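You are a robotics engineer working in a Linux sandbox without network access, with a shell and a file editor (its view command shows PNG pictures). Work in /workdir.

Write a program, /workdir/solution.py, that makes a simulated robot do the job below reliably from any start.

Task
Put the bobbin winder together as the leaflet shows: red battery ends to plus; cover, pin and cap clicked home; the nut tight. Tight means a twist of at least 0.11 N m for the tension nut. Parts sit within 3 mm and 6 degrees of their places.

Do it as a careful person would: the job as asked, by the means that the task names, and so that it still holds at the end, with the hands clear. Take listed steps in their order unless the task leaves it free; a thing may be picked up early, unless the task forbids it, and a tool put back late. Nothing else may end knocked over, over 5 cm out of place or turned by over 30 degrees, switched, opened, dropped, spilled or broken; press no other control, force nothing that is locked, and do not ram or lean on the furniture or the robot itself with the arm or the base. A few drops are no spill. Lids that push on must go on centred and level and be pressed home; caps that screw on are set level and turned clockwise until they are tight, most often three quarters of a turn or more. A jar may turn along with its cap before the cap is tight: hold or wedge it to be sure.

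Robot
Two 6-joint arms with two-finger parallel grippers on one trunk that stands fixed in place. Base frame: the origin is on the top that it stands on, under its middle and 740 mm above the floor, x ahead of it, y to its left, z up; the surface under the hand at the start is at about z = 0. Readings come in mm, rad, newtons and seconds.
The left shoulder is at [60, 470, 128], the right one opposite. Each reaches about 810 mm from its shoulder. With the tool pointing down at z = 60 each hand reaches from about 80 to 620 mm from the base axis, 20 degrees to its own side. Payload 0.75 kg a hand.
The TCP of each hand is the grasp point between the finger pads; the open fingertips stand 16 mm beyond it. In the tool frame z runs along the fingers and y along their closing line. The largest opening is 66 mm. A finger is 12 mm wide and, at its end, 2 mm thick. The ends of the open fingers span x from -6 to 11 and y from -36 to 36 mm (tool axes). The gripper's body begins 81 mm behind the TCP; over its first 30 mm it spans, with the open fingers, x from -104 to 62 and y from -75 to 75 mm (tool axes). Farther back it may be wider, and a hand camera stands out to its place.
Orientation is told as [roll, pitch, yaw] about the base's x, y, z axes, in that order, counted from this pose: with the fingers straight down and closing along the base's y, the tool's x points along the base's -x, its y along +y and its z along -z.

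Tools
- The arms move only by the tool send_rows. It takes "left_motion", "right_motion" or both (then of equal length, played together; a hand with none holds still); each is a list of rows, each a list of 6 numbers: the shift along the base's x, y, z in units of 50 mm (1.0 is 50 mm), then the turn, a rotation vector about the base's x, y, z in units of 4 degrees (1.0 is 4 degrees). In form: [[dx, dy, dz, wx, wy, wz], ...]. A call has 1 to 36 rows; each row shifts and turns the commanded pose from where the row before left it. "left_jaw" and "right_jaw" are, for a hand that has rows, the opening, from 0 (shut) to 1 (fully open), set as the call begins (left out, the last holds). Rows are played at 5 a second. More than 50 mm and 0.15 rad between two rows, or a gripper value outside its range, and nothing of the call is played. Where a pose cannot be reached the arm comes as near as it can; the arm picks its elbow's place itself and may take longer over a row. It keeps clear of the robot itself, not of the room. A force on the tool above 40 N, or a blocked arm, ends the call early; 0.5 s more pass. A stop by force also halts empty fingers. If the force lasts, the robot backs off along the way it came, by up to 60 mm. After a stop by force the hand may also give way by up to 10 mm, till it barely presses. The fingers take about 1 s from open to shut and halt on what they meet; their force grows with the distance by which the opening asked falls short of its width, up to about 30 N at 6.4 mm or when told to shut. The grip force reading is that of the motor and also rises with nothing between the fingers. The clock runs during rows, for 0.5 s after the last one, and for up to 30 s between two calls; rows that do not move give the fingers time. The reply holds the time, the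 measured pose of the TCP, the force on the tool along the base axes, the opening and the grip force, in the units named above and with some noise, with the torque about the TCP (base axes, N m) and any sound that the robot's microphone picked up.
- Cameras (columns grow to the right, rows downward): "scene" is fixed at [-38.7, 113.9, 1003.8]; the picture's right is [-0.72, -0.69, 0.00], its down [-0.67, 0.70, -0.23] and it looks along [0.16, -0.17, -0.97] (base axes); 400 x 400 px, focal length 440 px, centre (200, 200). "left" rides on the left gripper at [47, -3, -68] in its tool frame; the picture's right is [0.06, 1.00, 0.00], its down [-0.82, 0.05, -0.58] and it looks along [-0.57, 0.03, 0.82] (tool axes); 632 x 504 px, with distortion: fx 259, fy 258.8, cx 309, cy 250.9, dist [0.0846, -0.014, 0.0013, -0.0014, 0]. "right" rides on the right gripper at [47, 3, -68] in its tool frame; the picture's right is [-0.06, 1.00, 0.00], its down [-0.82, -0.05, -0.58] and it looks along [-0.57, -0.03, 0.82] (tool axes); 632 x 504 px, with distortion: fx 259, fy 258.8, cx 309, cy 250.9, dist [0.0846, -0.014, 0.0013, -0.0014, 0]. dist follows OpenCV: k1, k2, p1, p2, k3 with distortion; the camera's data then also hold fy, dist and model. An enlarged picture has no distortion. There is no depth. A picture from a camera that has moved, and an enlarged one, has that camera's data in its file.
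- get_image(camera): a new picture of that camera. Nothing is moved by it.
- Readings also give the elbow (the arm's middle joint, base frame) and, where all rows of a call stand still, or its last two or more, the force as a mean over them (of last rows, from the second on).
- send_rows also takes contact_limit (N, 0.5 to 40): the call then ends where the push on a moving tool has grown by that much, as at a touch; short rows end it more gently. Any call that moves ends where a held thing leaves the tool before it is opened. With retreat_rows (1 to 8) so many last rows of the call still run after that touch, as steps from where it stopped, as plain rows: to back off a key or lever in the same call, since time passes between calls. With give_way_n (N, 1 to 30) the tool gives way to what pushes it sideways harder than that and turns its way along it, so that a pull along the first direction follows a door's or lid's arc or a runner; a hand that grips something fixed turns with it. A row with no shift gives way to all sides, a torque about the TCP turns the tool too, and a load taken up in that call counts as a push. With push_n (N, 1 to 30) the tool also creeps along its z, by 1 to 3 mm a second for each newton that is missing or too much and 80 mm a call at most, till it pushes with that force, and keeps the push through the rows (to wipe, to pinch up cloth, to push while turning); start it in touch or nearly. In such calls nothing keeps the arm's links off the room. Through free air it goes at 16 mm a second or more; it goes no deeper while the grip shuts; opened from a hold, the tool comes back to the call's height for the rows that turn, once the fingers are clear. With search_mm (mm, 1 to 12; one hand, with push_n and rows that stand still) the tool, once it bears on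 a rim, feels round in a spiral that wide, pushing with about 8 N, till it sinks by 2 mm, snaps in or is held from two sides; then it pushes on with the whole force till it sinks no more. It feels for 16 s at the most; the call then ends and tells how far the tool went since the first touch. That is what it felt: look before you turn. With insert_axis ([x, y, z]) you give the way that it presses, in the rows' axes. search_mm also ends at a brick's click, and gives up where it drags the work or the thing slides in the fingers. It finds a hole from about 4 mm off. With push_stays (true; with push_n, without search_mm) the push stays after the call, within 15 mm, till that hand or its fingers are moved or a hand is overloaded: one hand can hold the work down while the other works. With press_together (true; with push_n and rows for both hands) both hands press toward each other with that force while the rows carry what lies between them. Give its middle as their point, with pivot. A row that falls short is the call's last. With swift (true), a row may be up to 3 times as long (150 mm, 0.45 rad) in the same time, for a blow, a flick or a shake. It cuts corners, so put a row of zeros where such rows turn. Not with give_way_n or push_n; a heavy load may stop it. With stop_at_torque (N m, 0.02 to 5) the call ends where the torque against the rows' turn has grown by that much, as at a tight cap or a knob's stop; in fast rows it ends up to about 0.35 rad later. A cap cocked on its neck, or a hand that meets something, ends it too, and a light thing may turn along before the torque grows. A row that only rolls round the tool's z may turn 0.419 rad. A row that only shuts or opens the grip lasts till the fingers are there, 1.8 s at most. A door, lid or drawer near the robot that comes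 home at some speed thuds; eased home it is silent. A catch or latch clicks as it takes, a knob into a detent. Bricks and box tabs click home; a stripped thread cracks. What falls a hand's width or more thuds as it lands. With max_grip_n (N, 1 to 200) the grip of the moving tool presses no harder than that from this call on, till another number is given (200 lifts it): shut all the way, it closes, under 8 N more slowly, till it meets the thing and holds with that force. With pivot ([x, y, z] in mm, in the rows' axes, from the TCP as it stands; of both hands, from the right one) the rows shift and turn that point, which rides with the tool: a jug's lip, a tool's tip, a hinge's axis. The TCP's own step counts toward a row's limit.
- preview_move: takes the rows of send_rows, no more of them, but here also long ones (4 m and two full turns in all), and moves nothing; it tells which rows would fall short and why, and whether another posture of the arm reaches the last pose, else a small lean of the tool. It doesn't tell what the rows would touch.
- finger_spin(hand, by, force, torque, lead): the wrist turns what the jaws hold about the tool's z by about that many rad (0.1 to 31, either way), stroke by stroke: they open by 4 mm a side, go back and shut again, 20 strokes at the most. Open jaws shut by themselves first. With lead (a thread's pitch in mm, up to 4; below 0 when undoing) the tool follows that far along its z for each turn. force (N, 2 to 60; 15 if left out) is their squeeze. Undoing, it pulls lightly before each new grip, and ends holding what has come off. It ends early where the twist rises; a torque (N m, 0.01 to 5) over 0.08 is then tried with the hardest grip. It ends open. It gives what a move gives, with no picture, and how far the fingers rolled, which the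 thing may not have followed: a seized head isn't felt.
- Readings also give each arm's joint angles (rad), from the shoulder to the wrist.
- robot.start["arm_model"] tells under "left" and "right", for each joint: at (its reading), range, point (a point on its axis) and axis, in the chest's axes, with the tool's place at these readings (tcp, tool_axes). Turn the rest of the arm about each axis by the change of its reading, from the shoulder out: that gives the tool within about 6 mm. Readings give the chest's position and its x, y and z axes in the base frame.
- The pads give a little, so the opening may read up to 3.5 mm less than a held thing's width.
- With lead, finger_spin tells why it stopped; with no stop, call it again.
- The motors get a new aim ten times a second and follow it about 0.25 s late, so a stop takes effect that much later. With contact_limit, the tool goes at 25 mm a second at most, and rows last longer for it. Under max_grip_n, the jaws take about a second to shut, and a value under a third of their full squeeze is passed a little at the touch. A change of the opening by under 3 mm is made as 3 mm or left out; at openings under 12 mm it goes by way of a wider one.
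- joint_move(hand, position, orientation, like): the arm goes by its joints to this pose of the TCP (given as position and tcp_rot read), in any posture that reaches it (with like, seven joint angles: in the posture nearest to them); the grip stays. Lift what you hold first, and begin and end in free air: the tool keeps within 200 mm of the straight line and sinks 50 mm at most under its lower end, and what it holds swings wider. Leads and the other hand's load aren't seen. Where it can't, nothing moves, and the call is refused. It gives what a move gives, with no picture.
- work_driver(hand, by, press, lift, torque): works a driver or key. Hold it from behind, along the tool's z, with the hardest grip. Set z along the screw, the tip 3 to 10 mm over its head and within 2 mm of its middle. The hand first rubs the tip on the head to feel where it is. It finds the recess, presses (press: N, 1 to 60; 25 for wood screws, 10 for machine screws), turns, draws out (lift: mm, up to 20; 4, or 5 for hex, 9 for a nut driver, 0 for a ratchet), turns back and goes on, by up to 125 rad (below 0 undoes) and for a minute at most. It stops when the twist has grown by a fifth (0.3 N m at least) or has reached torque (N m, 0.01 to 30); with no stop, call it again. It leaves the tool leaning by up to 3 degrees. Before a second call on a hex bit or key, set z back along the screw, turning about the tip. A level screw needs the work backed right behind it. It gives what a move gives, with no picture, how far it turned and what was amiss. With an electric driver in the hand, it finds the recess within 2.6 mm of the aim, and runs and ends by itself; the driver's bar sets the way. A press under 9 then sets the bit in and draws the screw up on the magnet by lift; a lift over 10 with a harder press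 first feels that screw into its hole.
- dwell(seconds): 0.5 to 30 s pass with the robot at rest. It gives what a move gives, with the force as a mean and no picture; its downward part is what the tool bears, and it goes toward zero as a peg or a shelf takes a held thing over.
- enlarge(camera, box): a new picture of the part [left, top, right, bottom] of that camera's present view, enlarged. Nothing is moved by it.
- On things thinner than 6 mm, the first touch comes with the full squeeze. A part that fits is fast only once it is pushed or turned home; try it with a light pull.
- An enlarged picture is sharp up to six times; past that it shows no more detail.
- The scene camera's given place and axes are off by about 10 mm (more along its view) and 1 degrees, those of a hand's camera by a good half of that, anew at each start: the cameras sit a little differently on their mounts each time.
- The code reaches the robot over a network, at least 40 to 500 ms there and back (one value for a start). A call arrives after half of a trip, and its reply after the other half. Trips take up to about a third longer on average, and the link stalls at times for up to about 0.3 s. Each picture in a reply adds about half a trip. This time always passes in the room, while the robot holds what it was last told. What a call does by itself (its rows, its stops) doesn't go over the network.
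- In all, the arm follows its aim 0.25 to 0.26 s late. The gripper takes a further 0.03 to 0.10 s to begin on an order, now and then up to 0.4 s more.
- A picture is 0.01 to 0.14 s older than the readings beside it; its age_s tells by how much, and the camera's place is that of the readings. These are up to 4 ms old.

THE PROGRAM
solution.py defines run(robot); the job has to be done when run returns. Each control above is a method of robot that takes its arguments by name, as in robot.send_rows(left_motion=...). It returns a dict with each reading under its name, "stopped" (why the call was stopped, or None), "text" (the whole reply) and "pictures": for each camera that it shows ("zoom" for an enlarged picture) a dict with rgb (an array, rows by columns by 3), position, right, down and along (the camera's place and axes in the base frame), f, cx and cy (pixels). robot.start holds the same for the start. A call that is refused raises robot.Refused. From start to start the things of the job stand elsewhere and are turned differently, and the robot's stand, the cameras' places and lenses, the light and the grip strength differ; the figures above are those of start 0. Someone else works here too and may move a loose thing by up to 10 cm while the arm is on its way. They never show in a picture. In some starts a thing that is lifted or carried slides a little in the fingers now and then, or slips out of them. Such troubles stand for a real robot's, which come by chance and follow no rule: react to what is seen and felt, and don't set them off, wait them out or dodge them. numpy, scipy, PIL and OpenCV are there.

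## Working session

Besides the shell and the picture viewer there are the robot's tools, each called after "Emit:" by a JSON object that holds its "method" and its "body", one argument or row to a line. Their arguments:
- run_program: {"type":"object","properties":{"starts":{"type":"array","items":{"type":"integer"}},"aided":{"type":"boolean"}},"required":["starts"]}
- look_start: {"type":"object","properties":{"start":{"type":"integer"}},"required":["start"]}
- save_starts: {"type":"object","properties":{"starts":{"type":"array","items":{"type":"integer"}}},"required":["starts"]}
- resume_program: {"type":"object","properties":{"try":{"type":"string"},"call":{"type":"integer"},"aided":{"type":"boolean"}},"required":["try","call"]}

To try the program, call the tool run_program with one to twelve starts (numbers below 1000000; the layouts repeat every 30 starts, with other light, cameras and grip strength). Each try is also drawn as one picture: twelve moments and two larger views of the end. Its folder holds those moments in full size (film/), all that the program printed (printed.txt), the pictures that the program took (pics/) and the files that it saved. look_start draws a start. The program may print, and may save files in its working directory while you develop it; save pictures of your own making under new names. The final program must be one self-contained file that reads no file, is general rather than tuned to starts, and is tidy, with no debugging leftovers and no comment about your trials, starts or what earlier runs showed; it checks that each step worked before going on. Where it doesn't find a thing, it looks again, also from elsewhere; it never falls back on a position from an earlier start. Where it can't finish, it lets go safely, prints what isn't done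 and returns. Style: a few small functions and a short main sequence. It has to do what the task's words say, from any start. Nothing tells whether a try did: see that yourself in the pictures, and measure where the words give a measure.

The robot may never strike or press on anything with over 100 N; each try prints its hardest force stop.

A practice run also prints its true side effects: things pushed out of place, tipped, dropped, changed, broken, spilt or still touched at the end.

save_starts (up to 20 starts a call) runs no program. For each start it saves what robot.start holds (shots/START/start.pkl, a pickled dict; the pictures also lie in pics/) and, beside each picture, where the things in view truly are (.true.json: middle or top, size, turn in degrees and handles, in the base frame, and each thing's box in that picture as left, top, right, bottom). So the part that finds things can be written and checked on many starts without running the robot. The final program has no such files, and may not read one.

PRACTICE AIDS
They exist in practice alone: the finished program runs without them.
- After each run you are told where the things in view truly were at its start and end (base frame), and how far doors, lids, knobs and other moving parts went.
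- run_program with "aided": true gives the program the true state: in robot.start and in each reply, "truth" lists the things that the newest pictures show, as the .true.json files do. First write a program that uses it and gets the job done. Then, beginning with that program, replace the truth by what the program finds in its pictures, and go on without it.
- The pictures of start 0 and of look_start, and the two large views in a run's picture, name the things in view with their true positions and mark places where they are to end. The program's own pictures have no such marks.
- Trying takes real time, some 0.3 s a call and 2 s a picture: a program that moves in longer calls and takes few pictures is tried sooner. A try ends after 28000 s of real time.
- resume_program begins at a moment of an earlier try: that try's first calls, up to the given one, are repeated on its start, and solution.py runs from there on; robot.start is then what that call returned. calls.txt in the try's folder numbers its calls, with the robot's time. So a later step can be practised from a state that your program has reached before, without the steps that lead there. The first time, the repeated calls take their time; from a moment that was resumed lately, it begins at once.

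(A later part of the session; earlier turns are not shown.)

```bash
cd /workdir; cat src/40_arm.py src/50_bench.py
```

```text
# ---------------------------------------------------------------- the arms

UPPER_ARM, FOREARM, HAND = np.array([59.55, 0, 300]), 300, 199.8
PAD_X, TIP_Z, OPEN, ROOM = 2.5, 16, 66, 9
LOWEST, HIGHEST = np.array([-60 * DEG, -1.2, 0.45, -2, 0.2, -3]), np.array([76.6 * DEG, 1.18, 2.95, 2, 2.15, 3])
SPARE = np.array([0.014, 0.05, 0.17, 0.1, 0.08, 0.1])
STIFFNESS = np.array([100, 120, 300, 45, 70, 40])
# Joint friction: how far the command leads a sliding joint, and a lead under which it only creeps.
LAG, CREEP = np.array([2, 0, 7, 3, 3.5, 1.5]) / 1000, np.array([2.4, 0, 5, 4, 5, 4]) / 1000


def finger_model(width, colour="black", slack=0):
    tip = [(-2.6 - slack, 0.1 - slack, TIP_Z + slack), (7.6 + slack, 0.1 - slack, TIP_Z + slack),
           (-2.6 - slack, 1.6 + slack, TIP_Z + slack), (7.6 + slack, 1.6 + slack, TIP_Z + slack)]
    neck = [(-10.3 - slack, 2 - slack, -10), (12 + slack, 2 - slack, -10), (-8, 15.1 + slack, -10), (11.7 + slack, 15.1 + slack, -10)]
    root = [(-30, 3, -81), (25, 3, -81), (-25, 48, -81), (25, 48, -81)]
    return [Piece(shade, [(x, side * (width / 2 + y), z) for x, y, z in corners])
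            for side in (-1, 1) for shade, corners in ((colour, tip + neck), (None, neck + root))]


@lru_cache(None)
def hand_model(width):
    return finger_model(width, None, 0.5) + [box(None, (-21, 0, -115), (166, 150, 68)), box(None, (0, 0, -195), (90, 90, 92))]


class Arm(Camera):
    """An arm with its hand and camera. Joint angles are as read; poses are true ones, by the calibration."""

    def __init__(self, robot, name):
        super().__init__(robot, name)
        self.side = 1 if name == "left" else -1
        self.shoulder = np.array([60, 470 * self.side, 128])
        self.errors = np.zeros(12)
        self.held, self.grip, self.tries = None, None, 0
        self.heard, self.mount, eye = "", np.eye(4), self.plain.eye
        self.read(robot.start)
        self.aim = self.joints
        self.mount = self.told_mount = inv(self.pose) @ eye

    def links(self, q):
        """The poses of the elbow, the wrist and the tool."""
        elbow = shift(*self.shoulder) @ turn(z=q[0]) @ turn(y=q[1]) @ shift(*UPPER_ARM) @ turn(y=q[2])
        wrist = elbow @ shift(z=FOREARM) @ turn(z=q[3]) @ turn(y=q[4]) @ turn(z=q[5])
        return elbow, wrist, wrist @ shift(z=HAND)

    def angles(self, tool):
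        x, y, z = tool[:3, 3] - HAND * tool[:3, 2] - self.shoulder
        upper, crook = norm(UPPER_ARM), np.arctan2(UPPER_ARM[0], UPPER_ARM[2])
        bend = np.arccos(np.clip((x * x + y * y + z * z - upper ** 2 - FOREARM ** 2) / (2 * upper * FOREARM), -1, 1))
        lean = np.arctan2(np.hypot(x, y), z) - np.arctan2(FOREARM * np.sin(bend), upper + FOREARM * np.cos(bend))
        w = (turn(z=np.arctan2(y, x)) @ turn(y=lean + bend)).T @ tool
        return np.array([np.arctan2(y, x), lean - crook, bend + crook, np.arctan2(w[1, 2], w[0, 2]),
                         np.arccos(np.clip(w[2, 2], -1, 1)), np.arctan2(w[2, 1], -w[2, 0])])

    def true_pose(self, q):
        return self.links(q + self.errors[:6])[2] @ twist(self.errors[6:])

    def solve(self, pose, spare=0):
        """The joint angles for a pose; None where the arm cannot take it with a share of SPARE left over."""
        q = self.angles(pose @ inv(twist(self.errors[6:]))) - self.errors[:6]
        inward = q * (-self.side, 1, 1, 1, 1, 1)
        return q if ((LOWEST + spare * SPARE < inward) & (inward < HIGHEST - spare * SPARE)).all() else None

    def read(self, reply):
        self.reply = reply
        tool = shift(*reply[self.name + "_position"])
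        tool[:3, :3] = Rotation.from_euler("xyz", reply[self.name + "_tcp_rot"]).as_matrix()
        self.joints = self.angles(tool @ DOWN)
        self.width, self.load = reply[self.name + "_width"], reply[self.name + "_force"][2]
        self.torque = -np.dot(reply[self.name + "_wrist_torque"], (tool @ DOWN)[:3, 2])
        self.plain.eye = self.pose @ self.mount
        self.heard += "".join(line for line in reply["text"].splitlines() if line.startswith("heard"))

    @property
    def pose(self):
        return self.true_pose(self.joints)

    def friction(self, q):
        """The command's offset that bears the arm's weight, and the leads that slide and creep each joint."""
        reach = norm(self.links(q)[1][:2, 3] - self.shoulder[:2])
        band = np.eye(6)[1] * (0.0065 + 2.5e-5 * reach)
        return np.array([0, -4.7e-5 * reach, -0.0065, 0, 0.0005, 0]), LAG + band, CREEP + 0.6 * band

    def leading(self, q, motion):
        weight, lag, _ = self.friction(q)
        return q + weight + lag * np.clip(motion / 0.004, -1, 1)

    def send(self, aims, opening=None, **options):
        """Commands these joint angles, a row each."""
        rows = []
        for a, b in zip([self.aim, *aims], aims):
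            step = change(self.links(a)[2], self.links(b)[2])
            count = int(max(norm(step[:3]) / 45, norm(step[3:]) / (0.41 if (a[:5] == b[:5]).all() else 0.14))) + 1
            rows += [(step / count / np.repeat([50, 4 * DEG], 3)).tolist()] * count
        if opening is not None:
            options[self.name + "_jaw"] = float(np.clip(opening / OPEN, 0, 1))
        for first in range(0, len(rows), 36):
            self.read(self.robot.send_rows(**{self.name + "_motion": rows[first:first + 36]}, **options))
            if self.reply["stopped"] or "short" in self.reply["text"]:
                self.aim = self.joints
                raise Setback(f"the {self.name} arm was stopped")
        self.aim = aims[-1]

    def follow(self, path, opening=None, **options):
        """Takes the joints along a path, the command leading each by its friction."""
        aims = [self.leading(q, (q - before) * len(path)) for before, q in zip([self.joints, *path], path)]
        self.send(aims + aims[-1:], opening, **options)

    def line(self, start, goal, step):
        """The joint path of a straight move, or None."""
        move = change(start, goal)
        count = int(max(norm(move[:3]) / step, norm(move[3:]) / 0.08)) + 1
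        path = [self.solve(shift(*start[:3, 3] + part[:3]) @ turn(*part[3:]) @ shift(*-start[:3, 3]) @ start)
                for part in np.linspace(0, move, count + 1)[1:]]
        return None if any(q is None for q in path) else path

    def move(self, goal, step=8, opening=None, **options):
        path = self.line(self.pose, goal, step)
        if path is None:
            raise Setback(f"the {self.name} arm cannot go straight there")
        self.follow(path, opening, **options)

    def rise(self, height):
        """Goes straight up by that much, or as far as the arm can."""
        for share in 1, 0.8, 0.6, 0.4, 0.2:
            if path := self.line(self.pose, shift(z=share * height) @ self.pose, 5):
                return self.follow(path)

    def rest(self, rows=1, opening=None, **options):
        """Holds still with no push, while the jaws move."""
        self.send([self.joints + self.friction(self.joints)[0]] * rows, opening, **options)

    def settle(self, goal, point, within=0.4):
        """Brings a point of the tool to where it is at goal, sliding joints that are far off and creeping the others."""
        target = self.solve(goal)
        for _ in range(0 if target is None else 8):
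            off = change(self.pose @ shift(*point), goal @ shift(*point))
            if norm(off[:2]) < within and abs(off[2]) < 2 and norm(off[3:]) < 0.015:
                break
            miss = target - self.joints
            weight, lag, creep = self.friction(self.joints)
            lead = np.where(np.abs(miss) > 0.004, miss + lag * np.sign(miss), creep * np.clip(miss / 0.001, -1, 1))
            self.send([self.joints + weight + lead] * 5)

    def lower(self, goal, point, stops, free=np.inf, force=7):
        """Goes down toward goal, pausing at the heights in stops, till something bears the hand; tells if it did.

        Above the height free it steers so that a point of the tool comes straight down.
        """
        height, steer, idle = change(goal, self.pose)[2], np.zeros(2), self.load
        for stop, limit in np.broadcast(stops, force):
            if stop > min(height, change(goal, self.pose)[2]) - 0.5:
                continue
            path = self.line(shift(*steer, height) @ goal, shift(*steer, stop) @ goal, 2.01)
            if path is None:
                raise Setback(f"the {self.name} arm cannot go straight down there")
            motion = self.angles(shift(z=stop - 12) @ goal) - self.angles(shift(z=stop) @ goal)
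            self.send([self.leading(q, motion) for q in path])
            height, off = stop, change(goal @ shift(*point), self.pose @ shift(*point))
            if stop > free:
                steer, idle = np.clip(steer - 0.7 * off[:2], -2.5, 2.5), self.load
            elif self.load - idle > limit:
                return True
        return False

    def press(self, goal, point, force):
        """Pushes straight down above goal, ever harder up to force or till a catch is heard."""
        for push in np.arange(8, force + 1, 4):
            if self.heard or self.load > force + 2:
                break
            level = shift(z=change(goal, self.pose)[2] - 0.5) @ goal
            q = self.angles(level @ inv(twist(self.errors[6:]))) - self.errors[:6]
            sink = [(apply(self.true_pose(q) - self.true_pose(q + d), point))[2] / 0.1 for d in np.eye(6) * 1e-4]
            aim = self.leading(q, self.angles(shift(z=-12) @ level) - self.angles(level)) + push * np.array(sink) / STIFFNESS
            self.send(list(np.linspace(self.aim, aim, 4)[1:]) + [aim])
            print("    press", push, change(goal @ shift(*point), self.pose @ shift(*point))[:3], self.reply[self.name + "_force"])

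    def roll(self, angle, pace=0.4, **options):
        """Turns the last joint alone to that angle, by pace a row; tells if it got there."""
        count = int(abs(angle - self.aim[5]) / pace) + 1
        try:
            self.send([np.r_[self.aim[:5], a] for a in np.linspace(self.aim[5], angle, count + 1)[1:]], **options)
        except Setback:
            return False
        return True

    def anchor(self):
        """The robot's commanded pose drifts from the one reckoned here; a joint move sets it anew."""
        tool = self.links(self.aim)[2]
        try:
            self.read(self.robot.joint_move(
                hand=self.name, position=tool[:3, 3].tolist(), like=self.reply[self.name + "_joint angles"],
                orientation=Rotation.from_matrix((tool @ DOWN)[:3, :3]).as_euler("xyz").tolist()))
        except self.robot.Refused:
            pass

    def picture(self, points=None):
        picture = self.shoot(points)
        view = View(picture)
        self.joints = view.joints = self.angles(told_camera(picture) @ inv(self.told_mount))
        view.eye = self.pose @ self.mount
        view.screens = [(hand_model(round(self.width))[:4], self.pose)]
        return view


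# ---------------------------------------------------------------- what stands where, and ways around it

RIGHT_WALL = -545
FRAME = [drum(None, 50, 0, 70), drum(None, 28, 70, 600)] + [drum(None, 85, 0, 200, 60, y) for y in (-470, 470)]


class Bench:
    """The two arms and what is known of the things."""

    def __init__(self, robot):
        self.scene, self.left, self.right = Camera(robot, "scene"), Arm(robot, "left"), Arm(robot, "right")
        self.arms, self.things = (self.left, self.right), make_things()
        self.body, self.tray, self.leaflet = (self.things[name] for name in ("body", "tray", "leaflet"))
        self.parts = [self.things[name] for name in SEATS]
        self.sightings = []
        self.random, self.variety = np.random.default_rng(0), 0

    def standing(self, *but):
        """The things whose place is known and that are in no hand."""
        return [t for t in self.things.values()
                if t.pose is not None and t not in (self.left.held, self.right.held, *but)]

    def cloud(self, *but):
        return np.vstack([piece.cloud for piece in FRAME] + [apply(t.pose, t.cloud) for t in self.standing(*but)])

    def floor(self, points):
        """The height of the flat surface under each point."""
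        height = np.zeros(len(points))
        for thing, half, level in (self.tray, (140, 130), TRAY_FLOOR), (self.body, (120, 70), DECK):
            if thing.pose is not None:
                height[(np.abs(apply(inv(thing.pose), points)[:, :2]) < half).all(1)] = level
        return height

    def put(self, thing, pose):
        """Notes a thing's new pose; the fitted parts go with the body."""
        thing.pose = pose
        for part in self.parts:
            if part.seat is not None and thing is self.body:
                part.pose = None if pose is None else pose @ part.seat

    def lose(self, thing, why):
        """Notes that the thing is not where it was taken to be, and returns the setback to raise."""
        thing.missed.append(thing.pose)
        self.put(thing, None)
        return Setback(f"the {thing.name} {why}")

    def clearance(self, arm, tool, cloud, opening=None):
        """The least gap between the room and the hand with what it holds; given an opening, for the bare hand at work."""
        elbow = arm.links(arm.angles(tool))[0]
        shapes = [(hand_model(round(opening or arm.width)), tool)]
        shapes += [(arm.held.model, tool @ arm.grip)] if arm.held and not opening else []
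        back_wall = 590 if self.leaflet.pose is None else self.leaflet.pose[0, 3] + 105
        gap = min(30, 3 * (elbow[1, 3] - RIGHT_WALL - 50))
        for model, pose in shapes:
            local = apply(inv(pose), cloud[distance(cloud, pose[:3, 3]) < 260])
            for piece in model:
                corners, near = apply(pose, piece.corners), local[distance(local, piece.middle) < piece.radius + 30]
                above_table = corners[piece.corners[:, 2] < (0 if opening else np.inf), 2].min()
                gap = min(gap, above_table, back_wall - corners[:, 0].max(), corners[:, 1].min() - RIGHT_WALL,
                          piece.gap(near).min() if len(near) else 30)
        return gap


def raised(arm, q, height):
    """Joint angles with the hand about so much higher."""
    lifted = arm.solve(shift(z=height) @ arm.true_pose(q))
    return q - np.eye(6)[1] * height / 450 if lifted is None else lifted


def route(bench, arm, goal):
    """A clear joint path from where the arm is to the joint angles goal."""
    cloud, start = bench.cloud(), arm.joints
    rooms = [(tool[:3, 3], min(bench.clearance(arm, tool, cloud), 20) - 4) for tool in map(arm.true_pose, (start, goal))]

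    def clear(q):
        tool = arm.true_pose(q)
        return bench.clearance(arm, tool, cloud) > min(18, *[room + 0.15 * norm(tool[:3, 3] - end) for end, room in rooms])

    def path_by(stops):
        path = []
        for a, b in zip([start, *stops], [*stops, goal]):
            count = int(max(np.abs((b - a) / (0.06, 0.06, 0.07, 0.1, 0.1, 0.12))) + 1)
            path += list(np.linspace(a, b, count + 1)[1:])
        return path if all(clear(q) for q in path[1::2] + path[::2]) else None

    for up, down in (0, 0), (40, 40), (90, 40), (40, 90), (90, 90), (150, 90), (90, 150), (150, 150):
        if path := path_by([raised(arm, q, height) for q, height in ((start, up), (goal, down)) if height]):
            return path
    for _ in range(400):
        heading, reach, height, yaw = bench.random.uniform((0.2, 280, 160, -2), (1.3, 480, 300, 2))
        over = arm.solve(shift(*arm.shoulder[:2], height) @ turn(z=-arm.side * heading) @ shift(reach) @ turn(z=yaw) @ DOWN)
        first, last = (arm.solve(shift(*bench.random.uniform((-110, -80, 20), (30, 80, 130))) @ arm.true_pose(q))
                       for q in (start, goal))
        if path := path_by([q for q in (first, over, last) if q is not None and bench.random.random() < 0.8]):
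            return path
    raise Setback(f"no clear way for the {arm.name} arm")


def travel(bench, arm, pose, opening=None):
    goal = arm.solve(pose)
    if goal is None:
        raise Setback(f"out of the {arm.name} arm's reach")
    arm.follow(route(bench, arm, goal), opening)
    arm.anchor()


def park(bench, arm):
    pose = shift(330, 400 * arm.side, 210) @ turn(z=-0.3 * arm.side) @ DOWN
    if norm(arm.pose[:3, 3] - pose[:3, 3]) > 40:
        travel(bench, arm, pose)


def park_both(bench):
    for arm in bench.arms:
        park(bench, arm)
```

```bash
cd /workdir; cat src/60_look.py src/70_plan.py
```

```text
# ---------------------------------------------------------------- measuring what is about where it should be

def snap(bench, camera, thing, around=None):
    """A picture for measuring thing, which knows what may hide it."""
    view = camera.picture(around)
    view.screens += [(FRAME, np.eye(4))] + [(other.model, other.pose) for other in bench.standing(thing)]
    if camera.held not in (None, thing):
        view.screens.append((camera.held.model, camera.pose @ camera.grip))
    return view


def surroundings(thing, pose, margin):
    return np.vstack([apply(pose, thing.corners) + margin * way for way in np.r_[np.eye(3)[:2], -np.eye(3)[:2]]])


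def looseness(thing):
    """How far a lying part may be from a guess; the cap and the nut may lean on a rim or a peg."""
    rise, tilt = {"cap": (4, 0.25), "nut": (0.3, 0.1)}.get(thing.name, (0.15, 0.001))
    return 3, 3, rise, tilt, tilt, 0.001 if thing.symmetry == "round" else 0.1


def measure(bench, camera, thing, reach=12, enough=0.33):
    """Measures a part that should lie within reach of its noted pose; tells if it is there."""
    reach += 18 * (thing.symmetry == "half")
    view = snap(bench, camera, thing, surroundings(thing, thing.pose, reach))
    guesses = candidates(view, thing.model, [thing.pose], square(reach, 1), 2)
    pose, quality, _ = best_fit([view], thing.model, guesses, looseness(thing), (8, 5, 3, 2))
    if quality > enough:
        thing.pose = pose
    return quality > enough


def measure_held(bench, arm):
    """Measures how the held part sits between the fingers, where it may have slid down."""
    thing, guess = arm.held, arm.pose @ arm.grip
    view = snap(bench, arm, thing, surroundings(thing, guess, 9))
    tilt = 0.01 if thing.corners.max() < 24 else 0.04
    guesses = [shift(z=-slide) @ guess for slide in (0, 3, 6, 9)]
    pose, quality, _ = best_fit([view], thing.model, guesses, (1.5, 1.5, 1.5, 0.01, tilt, 0.005), (10, 7, 5, 3, 2))
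    print("    loose", round(quality, 2), change(np.eye(4), inv(guess) @ pose)[:3])
    if norm(np.cross(change(guess, pose)[:3], unit(guess[:3, 3] - view.eye[:3, 3]))) < 1.5:
        pose, quality, _ = fit([view], thing.model, guess, (0.2, 0.2, 0.2, 0.01, tilt, 0.005), (8, 5, 3, 2))
    if quality > 0.3:
        arm.grip = inv(arm.pose) @ pose
    return quality > 0.3


def measure_body(bench, arm, point):
    """Measures the body, most closely around that point of it; tells if it is where it should be."""
    body, doubt = bench.body, (4, 4, 1.5, 0.004, 0.004, 0.03)
    views = [snap(bench, arm, body), snap(bench, arm, body, apply(body.pose, point) + grid((-45, 45), (-45, 45), [0]))]
    guesses = candidates(views[0], body.model, [body.pose @ turn(z=a) for a in span(0.06, 0.06)], square(16, 2), 2)
    guess = best_fit(views[:1], body.model, [body.pose, *guesses], doubt, (8, 5, 3))[0]
    pose, quality, _ = fit(views, body.model, guess, doubt, (5, 3, 2, 2))
    if quality > 0.62:
        bench.put(body, pose)
    return quality > 0.62


# ---------------------------------------------------------------- searching

def viewpoint(bench, arm, point, yaw, height):
    """A pose near that height, and that yaw from the arm's heading, from which the camera sees point; or None."""
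    cloud, heading = bench.cloud(), np.arctan2(*np.subtract(point[1::-1], arm.shoulder[1::-1]))
    for ahead, turned, lean in sorted(itertools.product((0, 40, -40, 80, 130), (0, 0.4, -0.4), (0, 0.25, 0.5)),
                                      key=lambda o: abs(o[0]) / 100 + abs(o[1]) + 2 * o[2]):
        pose = shift(*point[:2]) @ turn(z=heading + yaw + turned) @ turn(y=-lean) @ shift(15 - ahead, 0, height) @ DOWN
        if arm.solve(pose, 1) is not None and bench.clearance(arm, pose, cloud, OPEN) > 25:
            return pose
    return None


def lookouts(bench):
    """The cameras to search with in turn: the fixed one, then those of the hands at several places."""
    park_both(bench)
    yield bench.scene
    for arm, spots in ((bench.right, ((200, -170), (150, -100), (380, -300), (330, -30))),
                       (bench.left, ((220, 190), (330, 30), (150, 100), (380, 280)))):
        for spot, yaw in zip(spots, (0, 1.4, -0.8, -0.8) if arm is bench.right else (0, 0.8, -1.4, 0.8)):
            spot = spot + min(bench.variety, 3) * bench.random.uniform(-20, 20, 2)
            pose = viewpoint(bench, arm, spot, yaw, 180)
            if pose is not None:
                travel(bench, arm, pose, None if arm.held else OPEN)
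                yield arm
        park(bench, arm)


def search_large(bench, camera, things):
    """Searches a whole picture for the body, the tray or the leaflet; the last two face the robot."""
    view = snap(bench, camera, None)
    for thing in things:
        rough = [box("grey", (0, 0, 6), (280, 260, 12))] if thing is bench.tray else thing.model[:4]
        yaws = range(0, 360, 6) if thing is bench.body else range(-130, -49, 4)
        guesses = candidates(view, rough, [shift(330) @ turn(z=a * DEG) for a in yaws], square(330, 8), 8)
        if guesses := [guess for guess in guesses if view.shows(apply(guess, thing.cloud[::20])).mean() > 0.4]:
            reaches = np.maximum(np.array([15, 9, 5, 2]) * view.scale(guesses[0][:3, 3]), (6, 4, 3, 2))
            pose, quality, _ = best_fit([view], thing.model, guesses, (20, 20, 5, 0.02, 0.02, 0.1), reaches)
            if quality > 0.48:
                bench.put(thing, levelled(pose))


def attitudes(thing):
    """The ways in which a loose part may lie on a level floor."""
    if thing.symmetry != "round":
        return [turn(z=a * DEG) for a in (range(0, 180, 6) if thing.symmetry == "half" else range(0, 360, 12))]
    leaning = [turn(z=a * DEG) @ shift(z=7) @ turn(y=20 * DEG) for a in range(0, 360, 60)] if thing.name == "cap" else []
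    return [np.eye(4), *leaning]


def plausible(view, thing, pose, cloud):
    """Whether a part may lie at pose: in view, inside no other thing, and with a gleam if it is of metal."""
    around = apply(inv(pose), cloud[distance(cloud, pose[:3, 3]) < norm(thing.corners, axis=1).max()])
    if not view.shows(apply(pose, thing.corners.mean(0)[None])).all() or any((p.gap(around) < -2.5).any() for p in thing.model):
        return False
    inner, outer = (view.sample(view.project(apply(pose, thing.cloud * (k, k, 1)))[None])[0].min(1) for k in (1, 1.8))
    return thing.model[0].colour != "metal" or np.percentile(inner, 90) > 1.15 * np.median(outer)


def spot_parts(bench, view, things, middle):
    """The pose, the quality of the fit and the thing for what looks like one of the things in a patch of the table."""
    cloud = bench.cloud()
    for thing in things:
        shifts = square(93, 1.5 if thing.width < 13 else 3)
        shifts[:, 2] = bench.floor(middle + shifts)
        guesses = candidates(view, thing.model, [shift(*middle) @ pose for pose in attitudes(thing)], shifts, 12)
        for guess in itertools.islice((guess for guess in guesses if plausible(view, thing, guess, cloud)), 4):
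            yield *fit([view], thing.model, guess, looseness(thing), (5, 3, 2))[:2], thing


def search_small(bench, camera, things):
    """Searches the tray's places and then the table, patch by patch, and takes a closer look at the likeliest spots."""
    def confirm(thing, pose):
        thing.pose = pose
        if not (camera.sees(pose[:3, 3]) and measure(bench, camera, thing, 5, 0.5)):
            thing.pose = None

    def promise(pose, quality, thing):
        ways = [norm((pose - missed)[:2, 3]) for missed in [bench.tray.pose, *thing.missed]]
        return quality - max(0, ways[-1] - 150) / 1200 - 0.2 * sum(way < 8 for way in ways[1:])

    for thing in things:
        if thing.name in TRAY_PLACES:
            confirm(thing, bench.tray.pose @ shift(*TRAY_PLACES[thing.name]))
    things, found = [thing for thing in things if thing.pose is None], []
    for middle in grid(np.arange(20, 600, 180), np.arange(-420, 320, 180), [0]) if things else ():
        if camera.sees(middle + square(50, 50)):
            view = snap(bench, camera, None, middle + grid((-120, 120), (-120, 120), (0, 20)))
            found += spot_parts(bench, view, things, middle)
    for pose, quality, thing in sorted(found, key=lambda entry: -promise(*entry)):
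        taken = any(part.pose is not None and norm(part.pose[:2, 3] - pose[:2, 3]) < 15 for part in bench.parts)
        if thing.pose is None and promise(pose, quality, thing) > 0.38 and quality > 0.47 and not taken:
            confirm(thing, pose)


def search(bench, things):
    """Looks with one camera after another for those of the things whose place is not known."""
    def lost():
        return [thing for thing in things if thing.pose is None]

    if lost():
        for camera in lookouts(bench):
            (search_large if things[0].symmetry is None else search_small)(bench, camera, lost())
            if not lost():
                break
        park_both(bench)


def require(things):
    if lost := [thing.name for thing in things if thing.pose is None]:
        raise Setback("not found: " + ", ".join(lost))


# ---------------------------------------------------------------- calibrating

def calibrate_camera(arm):
    """Finds the camera's true place on the hand from the open fingers."""
    fingers = finger_model(arm.width)
    views = [arm.picture(), arm.picture(apply(arm.pose, grid((-20, 20), (-55, 55), (-5, 20))))]
    for view in views:
        view.eye, view.screens = arm.told_mount, []
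    shifts = grid(span(14, 1), span(12, 1), span(18, 2))
    guess = shift(*shifts[sweep(views[0], fingers, np.eye(4), shifts, 1).argmax()])
    pose, quality, _ = fit(views, fingers, guess, (3, 3, 4, 0.006, 0.006, 0.006))
    arm.mount = inv(pose) @ arm.told_mount
    return quality > 0.5


def calibrate_joints(bench):
    """Fits the arms' joint errors, and the places of body and tray, to all sightings of these two; returns the misfit."""
    arms, marks = bench.arms, list({sighting[2]: 0 for sighting in bench.sightings})
    doubt = np.tile([0.03, 0.02, 0.02, 0.05, 0.04, 0.05, 0.7, 0.7, 0.7, 0.005, 0.005, 0.005], 2)

    def misses(x):
        for arm, errors in zip(arms, np.split(x[:24] * doubt, 2)):
            arm.errors = errors
        for mark, (a, b, yaw) in zip(marks, x[24:].reshape(-1, 3)):
            mark.pose = shift(a, b) @ turn(z=yaw / 100)
        return np.concatenate([x[:24]] + [weight @ change(np.eye(4), inv(arm.true_pose(q) @ seen) @ mark.pose)
                                          for arm, q, mark, seen, weight in bench.sightings])

    start = np.r_[np.r_[arms[0].errors, arms[1].errors] / doubt,
                  np.ravel([(*mark.pose[:2, 3], yaw_of(mark.pose) * 100) for mark in marks])]
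    return np.abs(misses(least_squares(misses, start, loss="soft_l1", f_scale=2, max_nfev=15).x)).max()


def sight(bench, arm, mark):
    """Looks for the body or the tray about where it should be, and calibrates on it if it shows well."""
    view, doubt = snap(bench, arm, mark), (20, 20, 20, 0.1, 0.1, 0.1)
    known = sum(sighting[0] is arm for sighting in bench.sightings) > 1
    poses = [mark.pose @ turn(z=a * DEG) for a in span(3 if known else 12, 3)]
    guesses = candidates(view, mark.model, poses, square(45 if known else 72, 3), 4)
    guess = best_fit([view], mark.model, guesses, doubt, (12, 8, 5, 3))[0]
    pose, quality, information = fit([view], mark.model, guess, doubt, (4, 2, 2))
    if quality > 0.55:
        spread = inv(information) + np.diag(np.repeat([0.4, 0.002], 3) ** 2)
        bench.sightings.append((arm, view.joints, mark, arm.mount @ inv(view.eye) @ pose, inv(np.linalg.cholesky(spread))))
        calibrate_joints(bench)
    return quality > 0.55


def study(bench, arm, mark, yaws):
    """Calibrates the arm on views of the body or the tray from several sides; returns how many served."""
    served = 0
    for yaw, height in zip(yaws, itertools.cycle((150, 190))):
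        pose = viewpoint(bench, arm, mark.pose[:3, 3], yaw, height)
        if pose is not None:
            travel(bench, arm, pose)
            served += sight(bench, arm, mark)
    return served


def calibrate_arms(bench):
    """Tells if the arms' sightings agree; they do not where something was moved meanwhile."""
    left, right, body, tray = bench.left, bench.right, bench.body, bench.tray
    bench.sightings, left.errors, right.errors = [], np.zeros(12), np.zeros(12)
    body.pose = tray.pose = None
    search(bench, [body, tray, bench.leaflet])
    if body.pose is None or tray.pose is None:
        return False
    enough = study(bench, left, body, (0, -1.2, 1.2, 2, -2)) > 2 and study(bench, left, tray, (0, 0.8)) > 0
    park(bench, left)
    enough = enough and study(bench, right, tray, (0, -1.2, 1.2, -0.5, 2, -2)) > 2
    park(bench, right)
    return enough and calibrate_joints(bench) < 8


def calibrate_scene(bench):
    """Corrects the fixed camera's pose by the tray, which the hands have measured."""
    tray = bench.tray
    view = snap(bench, bench.scene, tray, surroundings(tray, tray.pose, 50))
    guesses = candidates(view, tray.model, [tray.pose @ turn(z=a * DEG) for a in span(3, 1.5)], square(60, 2), 3)
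    pose, quality, _ = best_fit([view], tray.model, guesses, (20, 20, 15, 0.02, 0.02, 0.05), (8, 5, 3, 2))
    if quality > 0.5:
        bench.scene.plain.eye = tray.pose @ inv(pose) @ view.eye


def survey(bench):
    """Calibrates cameras and arms, and finds everything."""
    for arm in bench.right, bench.left:
        park(bench, arm)
        arm.rest(2, OPEN)
        if not calibrate_camera(arm):
            arm.move(shift(-60, -60 * arm.side) @ arm.pose @ turn(z=0.6))
            calibrate_camera(arm)
    if not any(calibrate_arms(bench) for _ in range(4)):
        raise Setback("the arms could not be calibrated")
    calibrate_scene(bench)
    bench.body.pose = bench.leaflet.pose = None
    search(bench, [bench.body, bench.leaflet])
    require([bench.leaflet])


# ---------------------------------------------------------------- choosing grips

# approach and hold are the tool's poses in the thing's frame before and after the fingers close.
Plan = namedtuple("Plan", "cost arm approach opening hold fitting")


def likenesses(thing, pose):
    """The poses in which the thing looks the same as at pose."""
    if thing.symmetry == "roll":
        return [pose @ shift(z=7) @ turn(x=a) @ shift(z=-7) for a in span(41 * DEG, 5 * DEG)]
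    return [pose @ turn(z=a * DEG) for a in range(0, 360, 15 if thing.symmetry == "round" else 180)]


def holds(thing, deepest, fitting):
    """The ways to grip a thing, as poses of the tool in its frame, each with its drawback; the best come first."""
    screwed = fitting and thing.name == "nut"
    pitches = (0,) if screwed else (0, 10, -10, 20, -20, 30, -30, 45, -45, 60, -60)
    offsets = (0, 25, -25, 50, -50) if thing.symmetry == "half" else (0,)
    yaws = (0,) if thing.symmetry != "roll" else (0, 180) if fitting else (0, 180, 90, 270)
    found = []
    for pitch, along, yaw in itertools.product(np.radians(pitches), offsets, np.radians(yaws)):
        depth = (min(thing.depth, deepest) - 5 * abs(np.sin(pitch))) / np.cos(pitch)
        if pitch == 0 or depth > min(2, thing.depth / 3):
            hold = shift(along, 0, thing.bite) @ turn(z=yaw) @ turn(y=-pitch) @ DOWN
            found.append((5 * abs(pitch) + abs(along) / 20, hold @ shift(0 if screwed else -PAD_X, 0, depth - TIP_Z)))
    return sorted(found, key=lambda pair: pair[0])


def posture_cost(arm, pose, rise):
    """How awkward the arm's posture is at pose; infinite where it cannot come down to it from rise above."""
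    q = arm.solve(pose, 1)
    if q is None or arm.solve(shift(z=rise) @ pose, 1) is None:
        return np.inf
    return 3 * np.arccos(min(1, -pose[2, 2])) + 0.05 * q[5] ** 2 + 2 * max(0, 1.1 - q[2])


def crowding_cost(bench, arm, pose, cloud, opening, rise):
    """How tight the room is for the open hand on its way down to pose; infinite where it would touch something."""
    tips = apply(pose, grid((-2.6, 7.6), (-opening / 2, opening / 2), [TIP_Z]))
    floor = bench.floor(tips)
    if (tips[:, 2] < floor - (9 if arm.held else 1.1)).any():
        return np.inf
    cloud = cloud[(cloud[:, 2] > max(tips[:, 2].min(), floor.min()) + 0.2) | (distance(cloud[:, :2], tips[0, :2]) > 90)]
    gaps = []
    for height in 0, rise / 2, rise:
        gaps.append(bench.clearance(arm, shift(z=height) @ pose, cloud, opening))
        if gaps[-1] < (0.3 if arm.held else 1.5):
            return np.inf
    return 12 / gaps[0]


def best_pose(bench, arm, poses, cloud, opening, rise):
    """The least cost of working at any of these tool poses, and its index."""
    best = np.inf, 0
    costs = [posture_cost(arm, pose, rise) for pose in poses] + bench.variety * bench.random.random(len(poses))
    for cost, index in sorted(zip(costs, itertools.count())):
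        if cost + 0.6 < best[0]:
            best = min(best, (cost + crowding_cost(bench, arm, poses[index], cloud, opening, rise), index))
    return best


def best_likeness(bench, arm, thing, hold, poses, rise):
    """The least cost of a hold on the thing at any of these poses, and the pose that has it."""
    if not poses:
        return 0, None
    cloud = bench.cloud(thing)
    cloud = cloud[distance(cloud, poses[0][:3, 3]) < 330]
    cost, index = best_pose(bench, arm, [pose @ hold for pose in poses], cloud, thing.width_in(hold) + ROOM, rise)
    return cost, poses[index]


def swivels(thing, hold):
    """How the closing fingers may have to turn the thing into a hold, with the drawback and the opening this needs."""
    yield 0, np.eye(4), thing.width_in(hold) + ROOM
    pivot = shift(apply(hold, (PAD_X, 0, TIP_Z))[0], 0, thing.bite)
    for yaw, roll in itertools.product((0, 15, -15, 30, -30), (0, 8, -8)) if thing.symmetry == "half" else ():
        if yaw or roll:
            swivel = pivot @ turn(z=yaw * DEG) @ turn(x=roll * DEG) @ inv(pivot)
            yield 4 + abs(yaw) / 5 + abs(roll) / 4, swivel, thing.width + ROOM + 2 + 0.6 * abs(yaw)


def plan_grip(bench, arm, thing, places, rise, fitting=False):
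    """The best way to take the thing and bring it to one of places."""
    best, cloud = Plan(np.inf, arm, None, None, None, fitting), bench.cloud(thing)
    cloud, bite = cloud[distance(cloud, thing.pose[:3, 3]) < 330], apply(thing.pose, [(0, 0, thing.bite)])
    looks = likenesses(thing, thing.pose)
    for drawback, hold in holds(thing, min(bite[0, 2] - bench.floor(bite)[0], np.inf if fitting else thing.bite + 1), fitting):
        for extra, swivel, opening in swivels(thing, hold):
            if drawback + extra < best.cost - 1 and not (fitting and extra):
                poses = [look @ swivel @ hold for look in looks]
                cost, index = best_pose(bench, arm, poses, cloud, opening, thing.height + 15)
                cost += drawback + extra
                if cost < best.cost and (cost := cost + best_likeness(bench, arm, thing, hold, places, rise)[0]) < best.cost:
                    best = Plan(cost, arm, inv(thing.pose) @ poses[index], opening, hold, fitting)
    return best


def free_spots(bench, thing):
    """Level places with room for the thing in the strip between the arms, each with its drawback; the best come first."""
    spots = grid(np.arange(170, 440, 12.0), span(108, 12), [0])
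    spots[:, 2] = bench.floor(spots)
    cloud, (length, breadth) = bench.cloud(thing), np.abs(thing.corners[:, :2]).max(0)
    rim, ranked = grid((-length - 4, length + 4), (-breadth - 4, breadth + 4), [0]), []
    for spot in spots[spots[:, 2] < DECK]:
        around = cloud[(cloud[:, 2] > spot[2] + 0.5) & (distance(cloud, spot) < length + 90)]
        ways = [(spot - arm.shoulder)[:2] * (1, -arm.side) for arm in bench.arms]
        awkward = sum(max(0, norm(way) - 520) / 25 + max(0, np.arctan2(way[1], way[0]) / DEG - 70) / 2 for way in ways)
        for yaw in [0] if thing.symmetry == "round" else np.arange(6) * 30 * DEG:
            pose = shift(*spot) @ turn(z=yaw)
            near = apply(inv(pose), around)
            beside = np.hypot(np.maximum(np.abs(near[:, 0]) - length + breadth, 0), near[:, 1]) - breadth
            free = (beside - 0.3 * np.minimum(near[:, 2], 60)).min(initial=20)
            if free > 2 and (bench.floor(apply(pose, rim)) == spot[2]).all():
                ranked.append((20 / free + awkward, pose))
    return sorted(ranked, key=lambda pair: pair[0])


def poses_at(thing, spot):
    return likenesses(thing, spot) + (likenesses(thing, spot @ turn(z=np.pi)) if thing.symmetry == "roll" else [])


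def relay_places(bench, thing):
    """Places from which the left arm can take the thing well, each with its drawback; the best come first."""
    hold = holds(thing, thing.bite, False)[0][1]
    for cost, spot in free_spots(bench, thing)[:150:3]:
        places = poses_at(thing, spot)
        if (cost := cost + 2 * best_likeness(bench, bench.left, thing, hold, places, 30)[0]) < np.inf:
            yield cost, places


def cheapest(options):
    """The best of the first few (cost, option) that can be done at all, or None."""
    feasible = itertools.islice((pair for pair in options if pair[0] < np.inf), 6)
    return min(feasible, key=lambda pair: pair[0], default=(0, None))[1]


def plan_relay(bench, thing):
    """The best way for either arm to take the thing to where the left one can take it well, or None."""
    arms = [arm for arm in bench.arms if plan_grip(bench, arm, thing, None, 0).cost < np.inf]
    plans = ((cost, plan_grip(bench, arm, thing, places, 30)) for cost, places in relay_places(bench, thing) for arm in arms)
    return cheapest((cost + plan.cost, plan) for cost, plan in plans) if arms else None


def seats(bench, part):
    return likenesses(part, bench.body.pose @ shift(*SEATS[part.name][0]))


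def plan_fit(bench, part):
    return plan_grip(bench, bench.left, part, seats(bench, part), SEATS[part.name][1] + 15, True)


def within_reach(bench, part):
    """Whether the left arm can work well at the part's seat."""
    return any(drawback + best_likeness(bench, bench.left, part, hold, seats(bench, part), SEATS[part.name][1] + 15)[0] < 9
               for drawback, hold in holds(part, part.depth, True))
```

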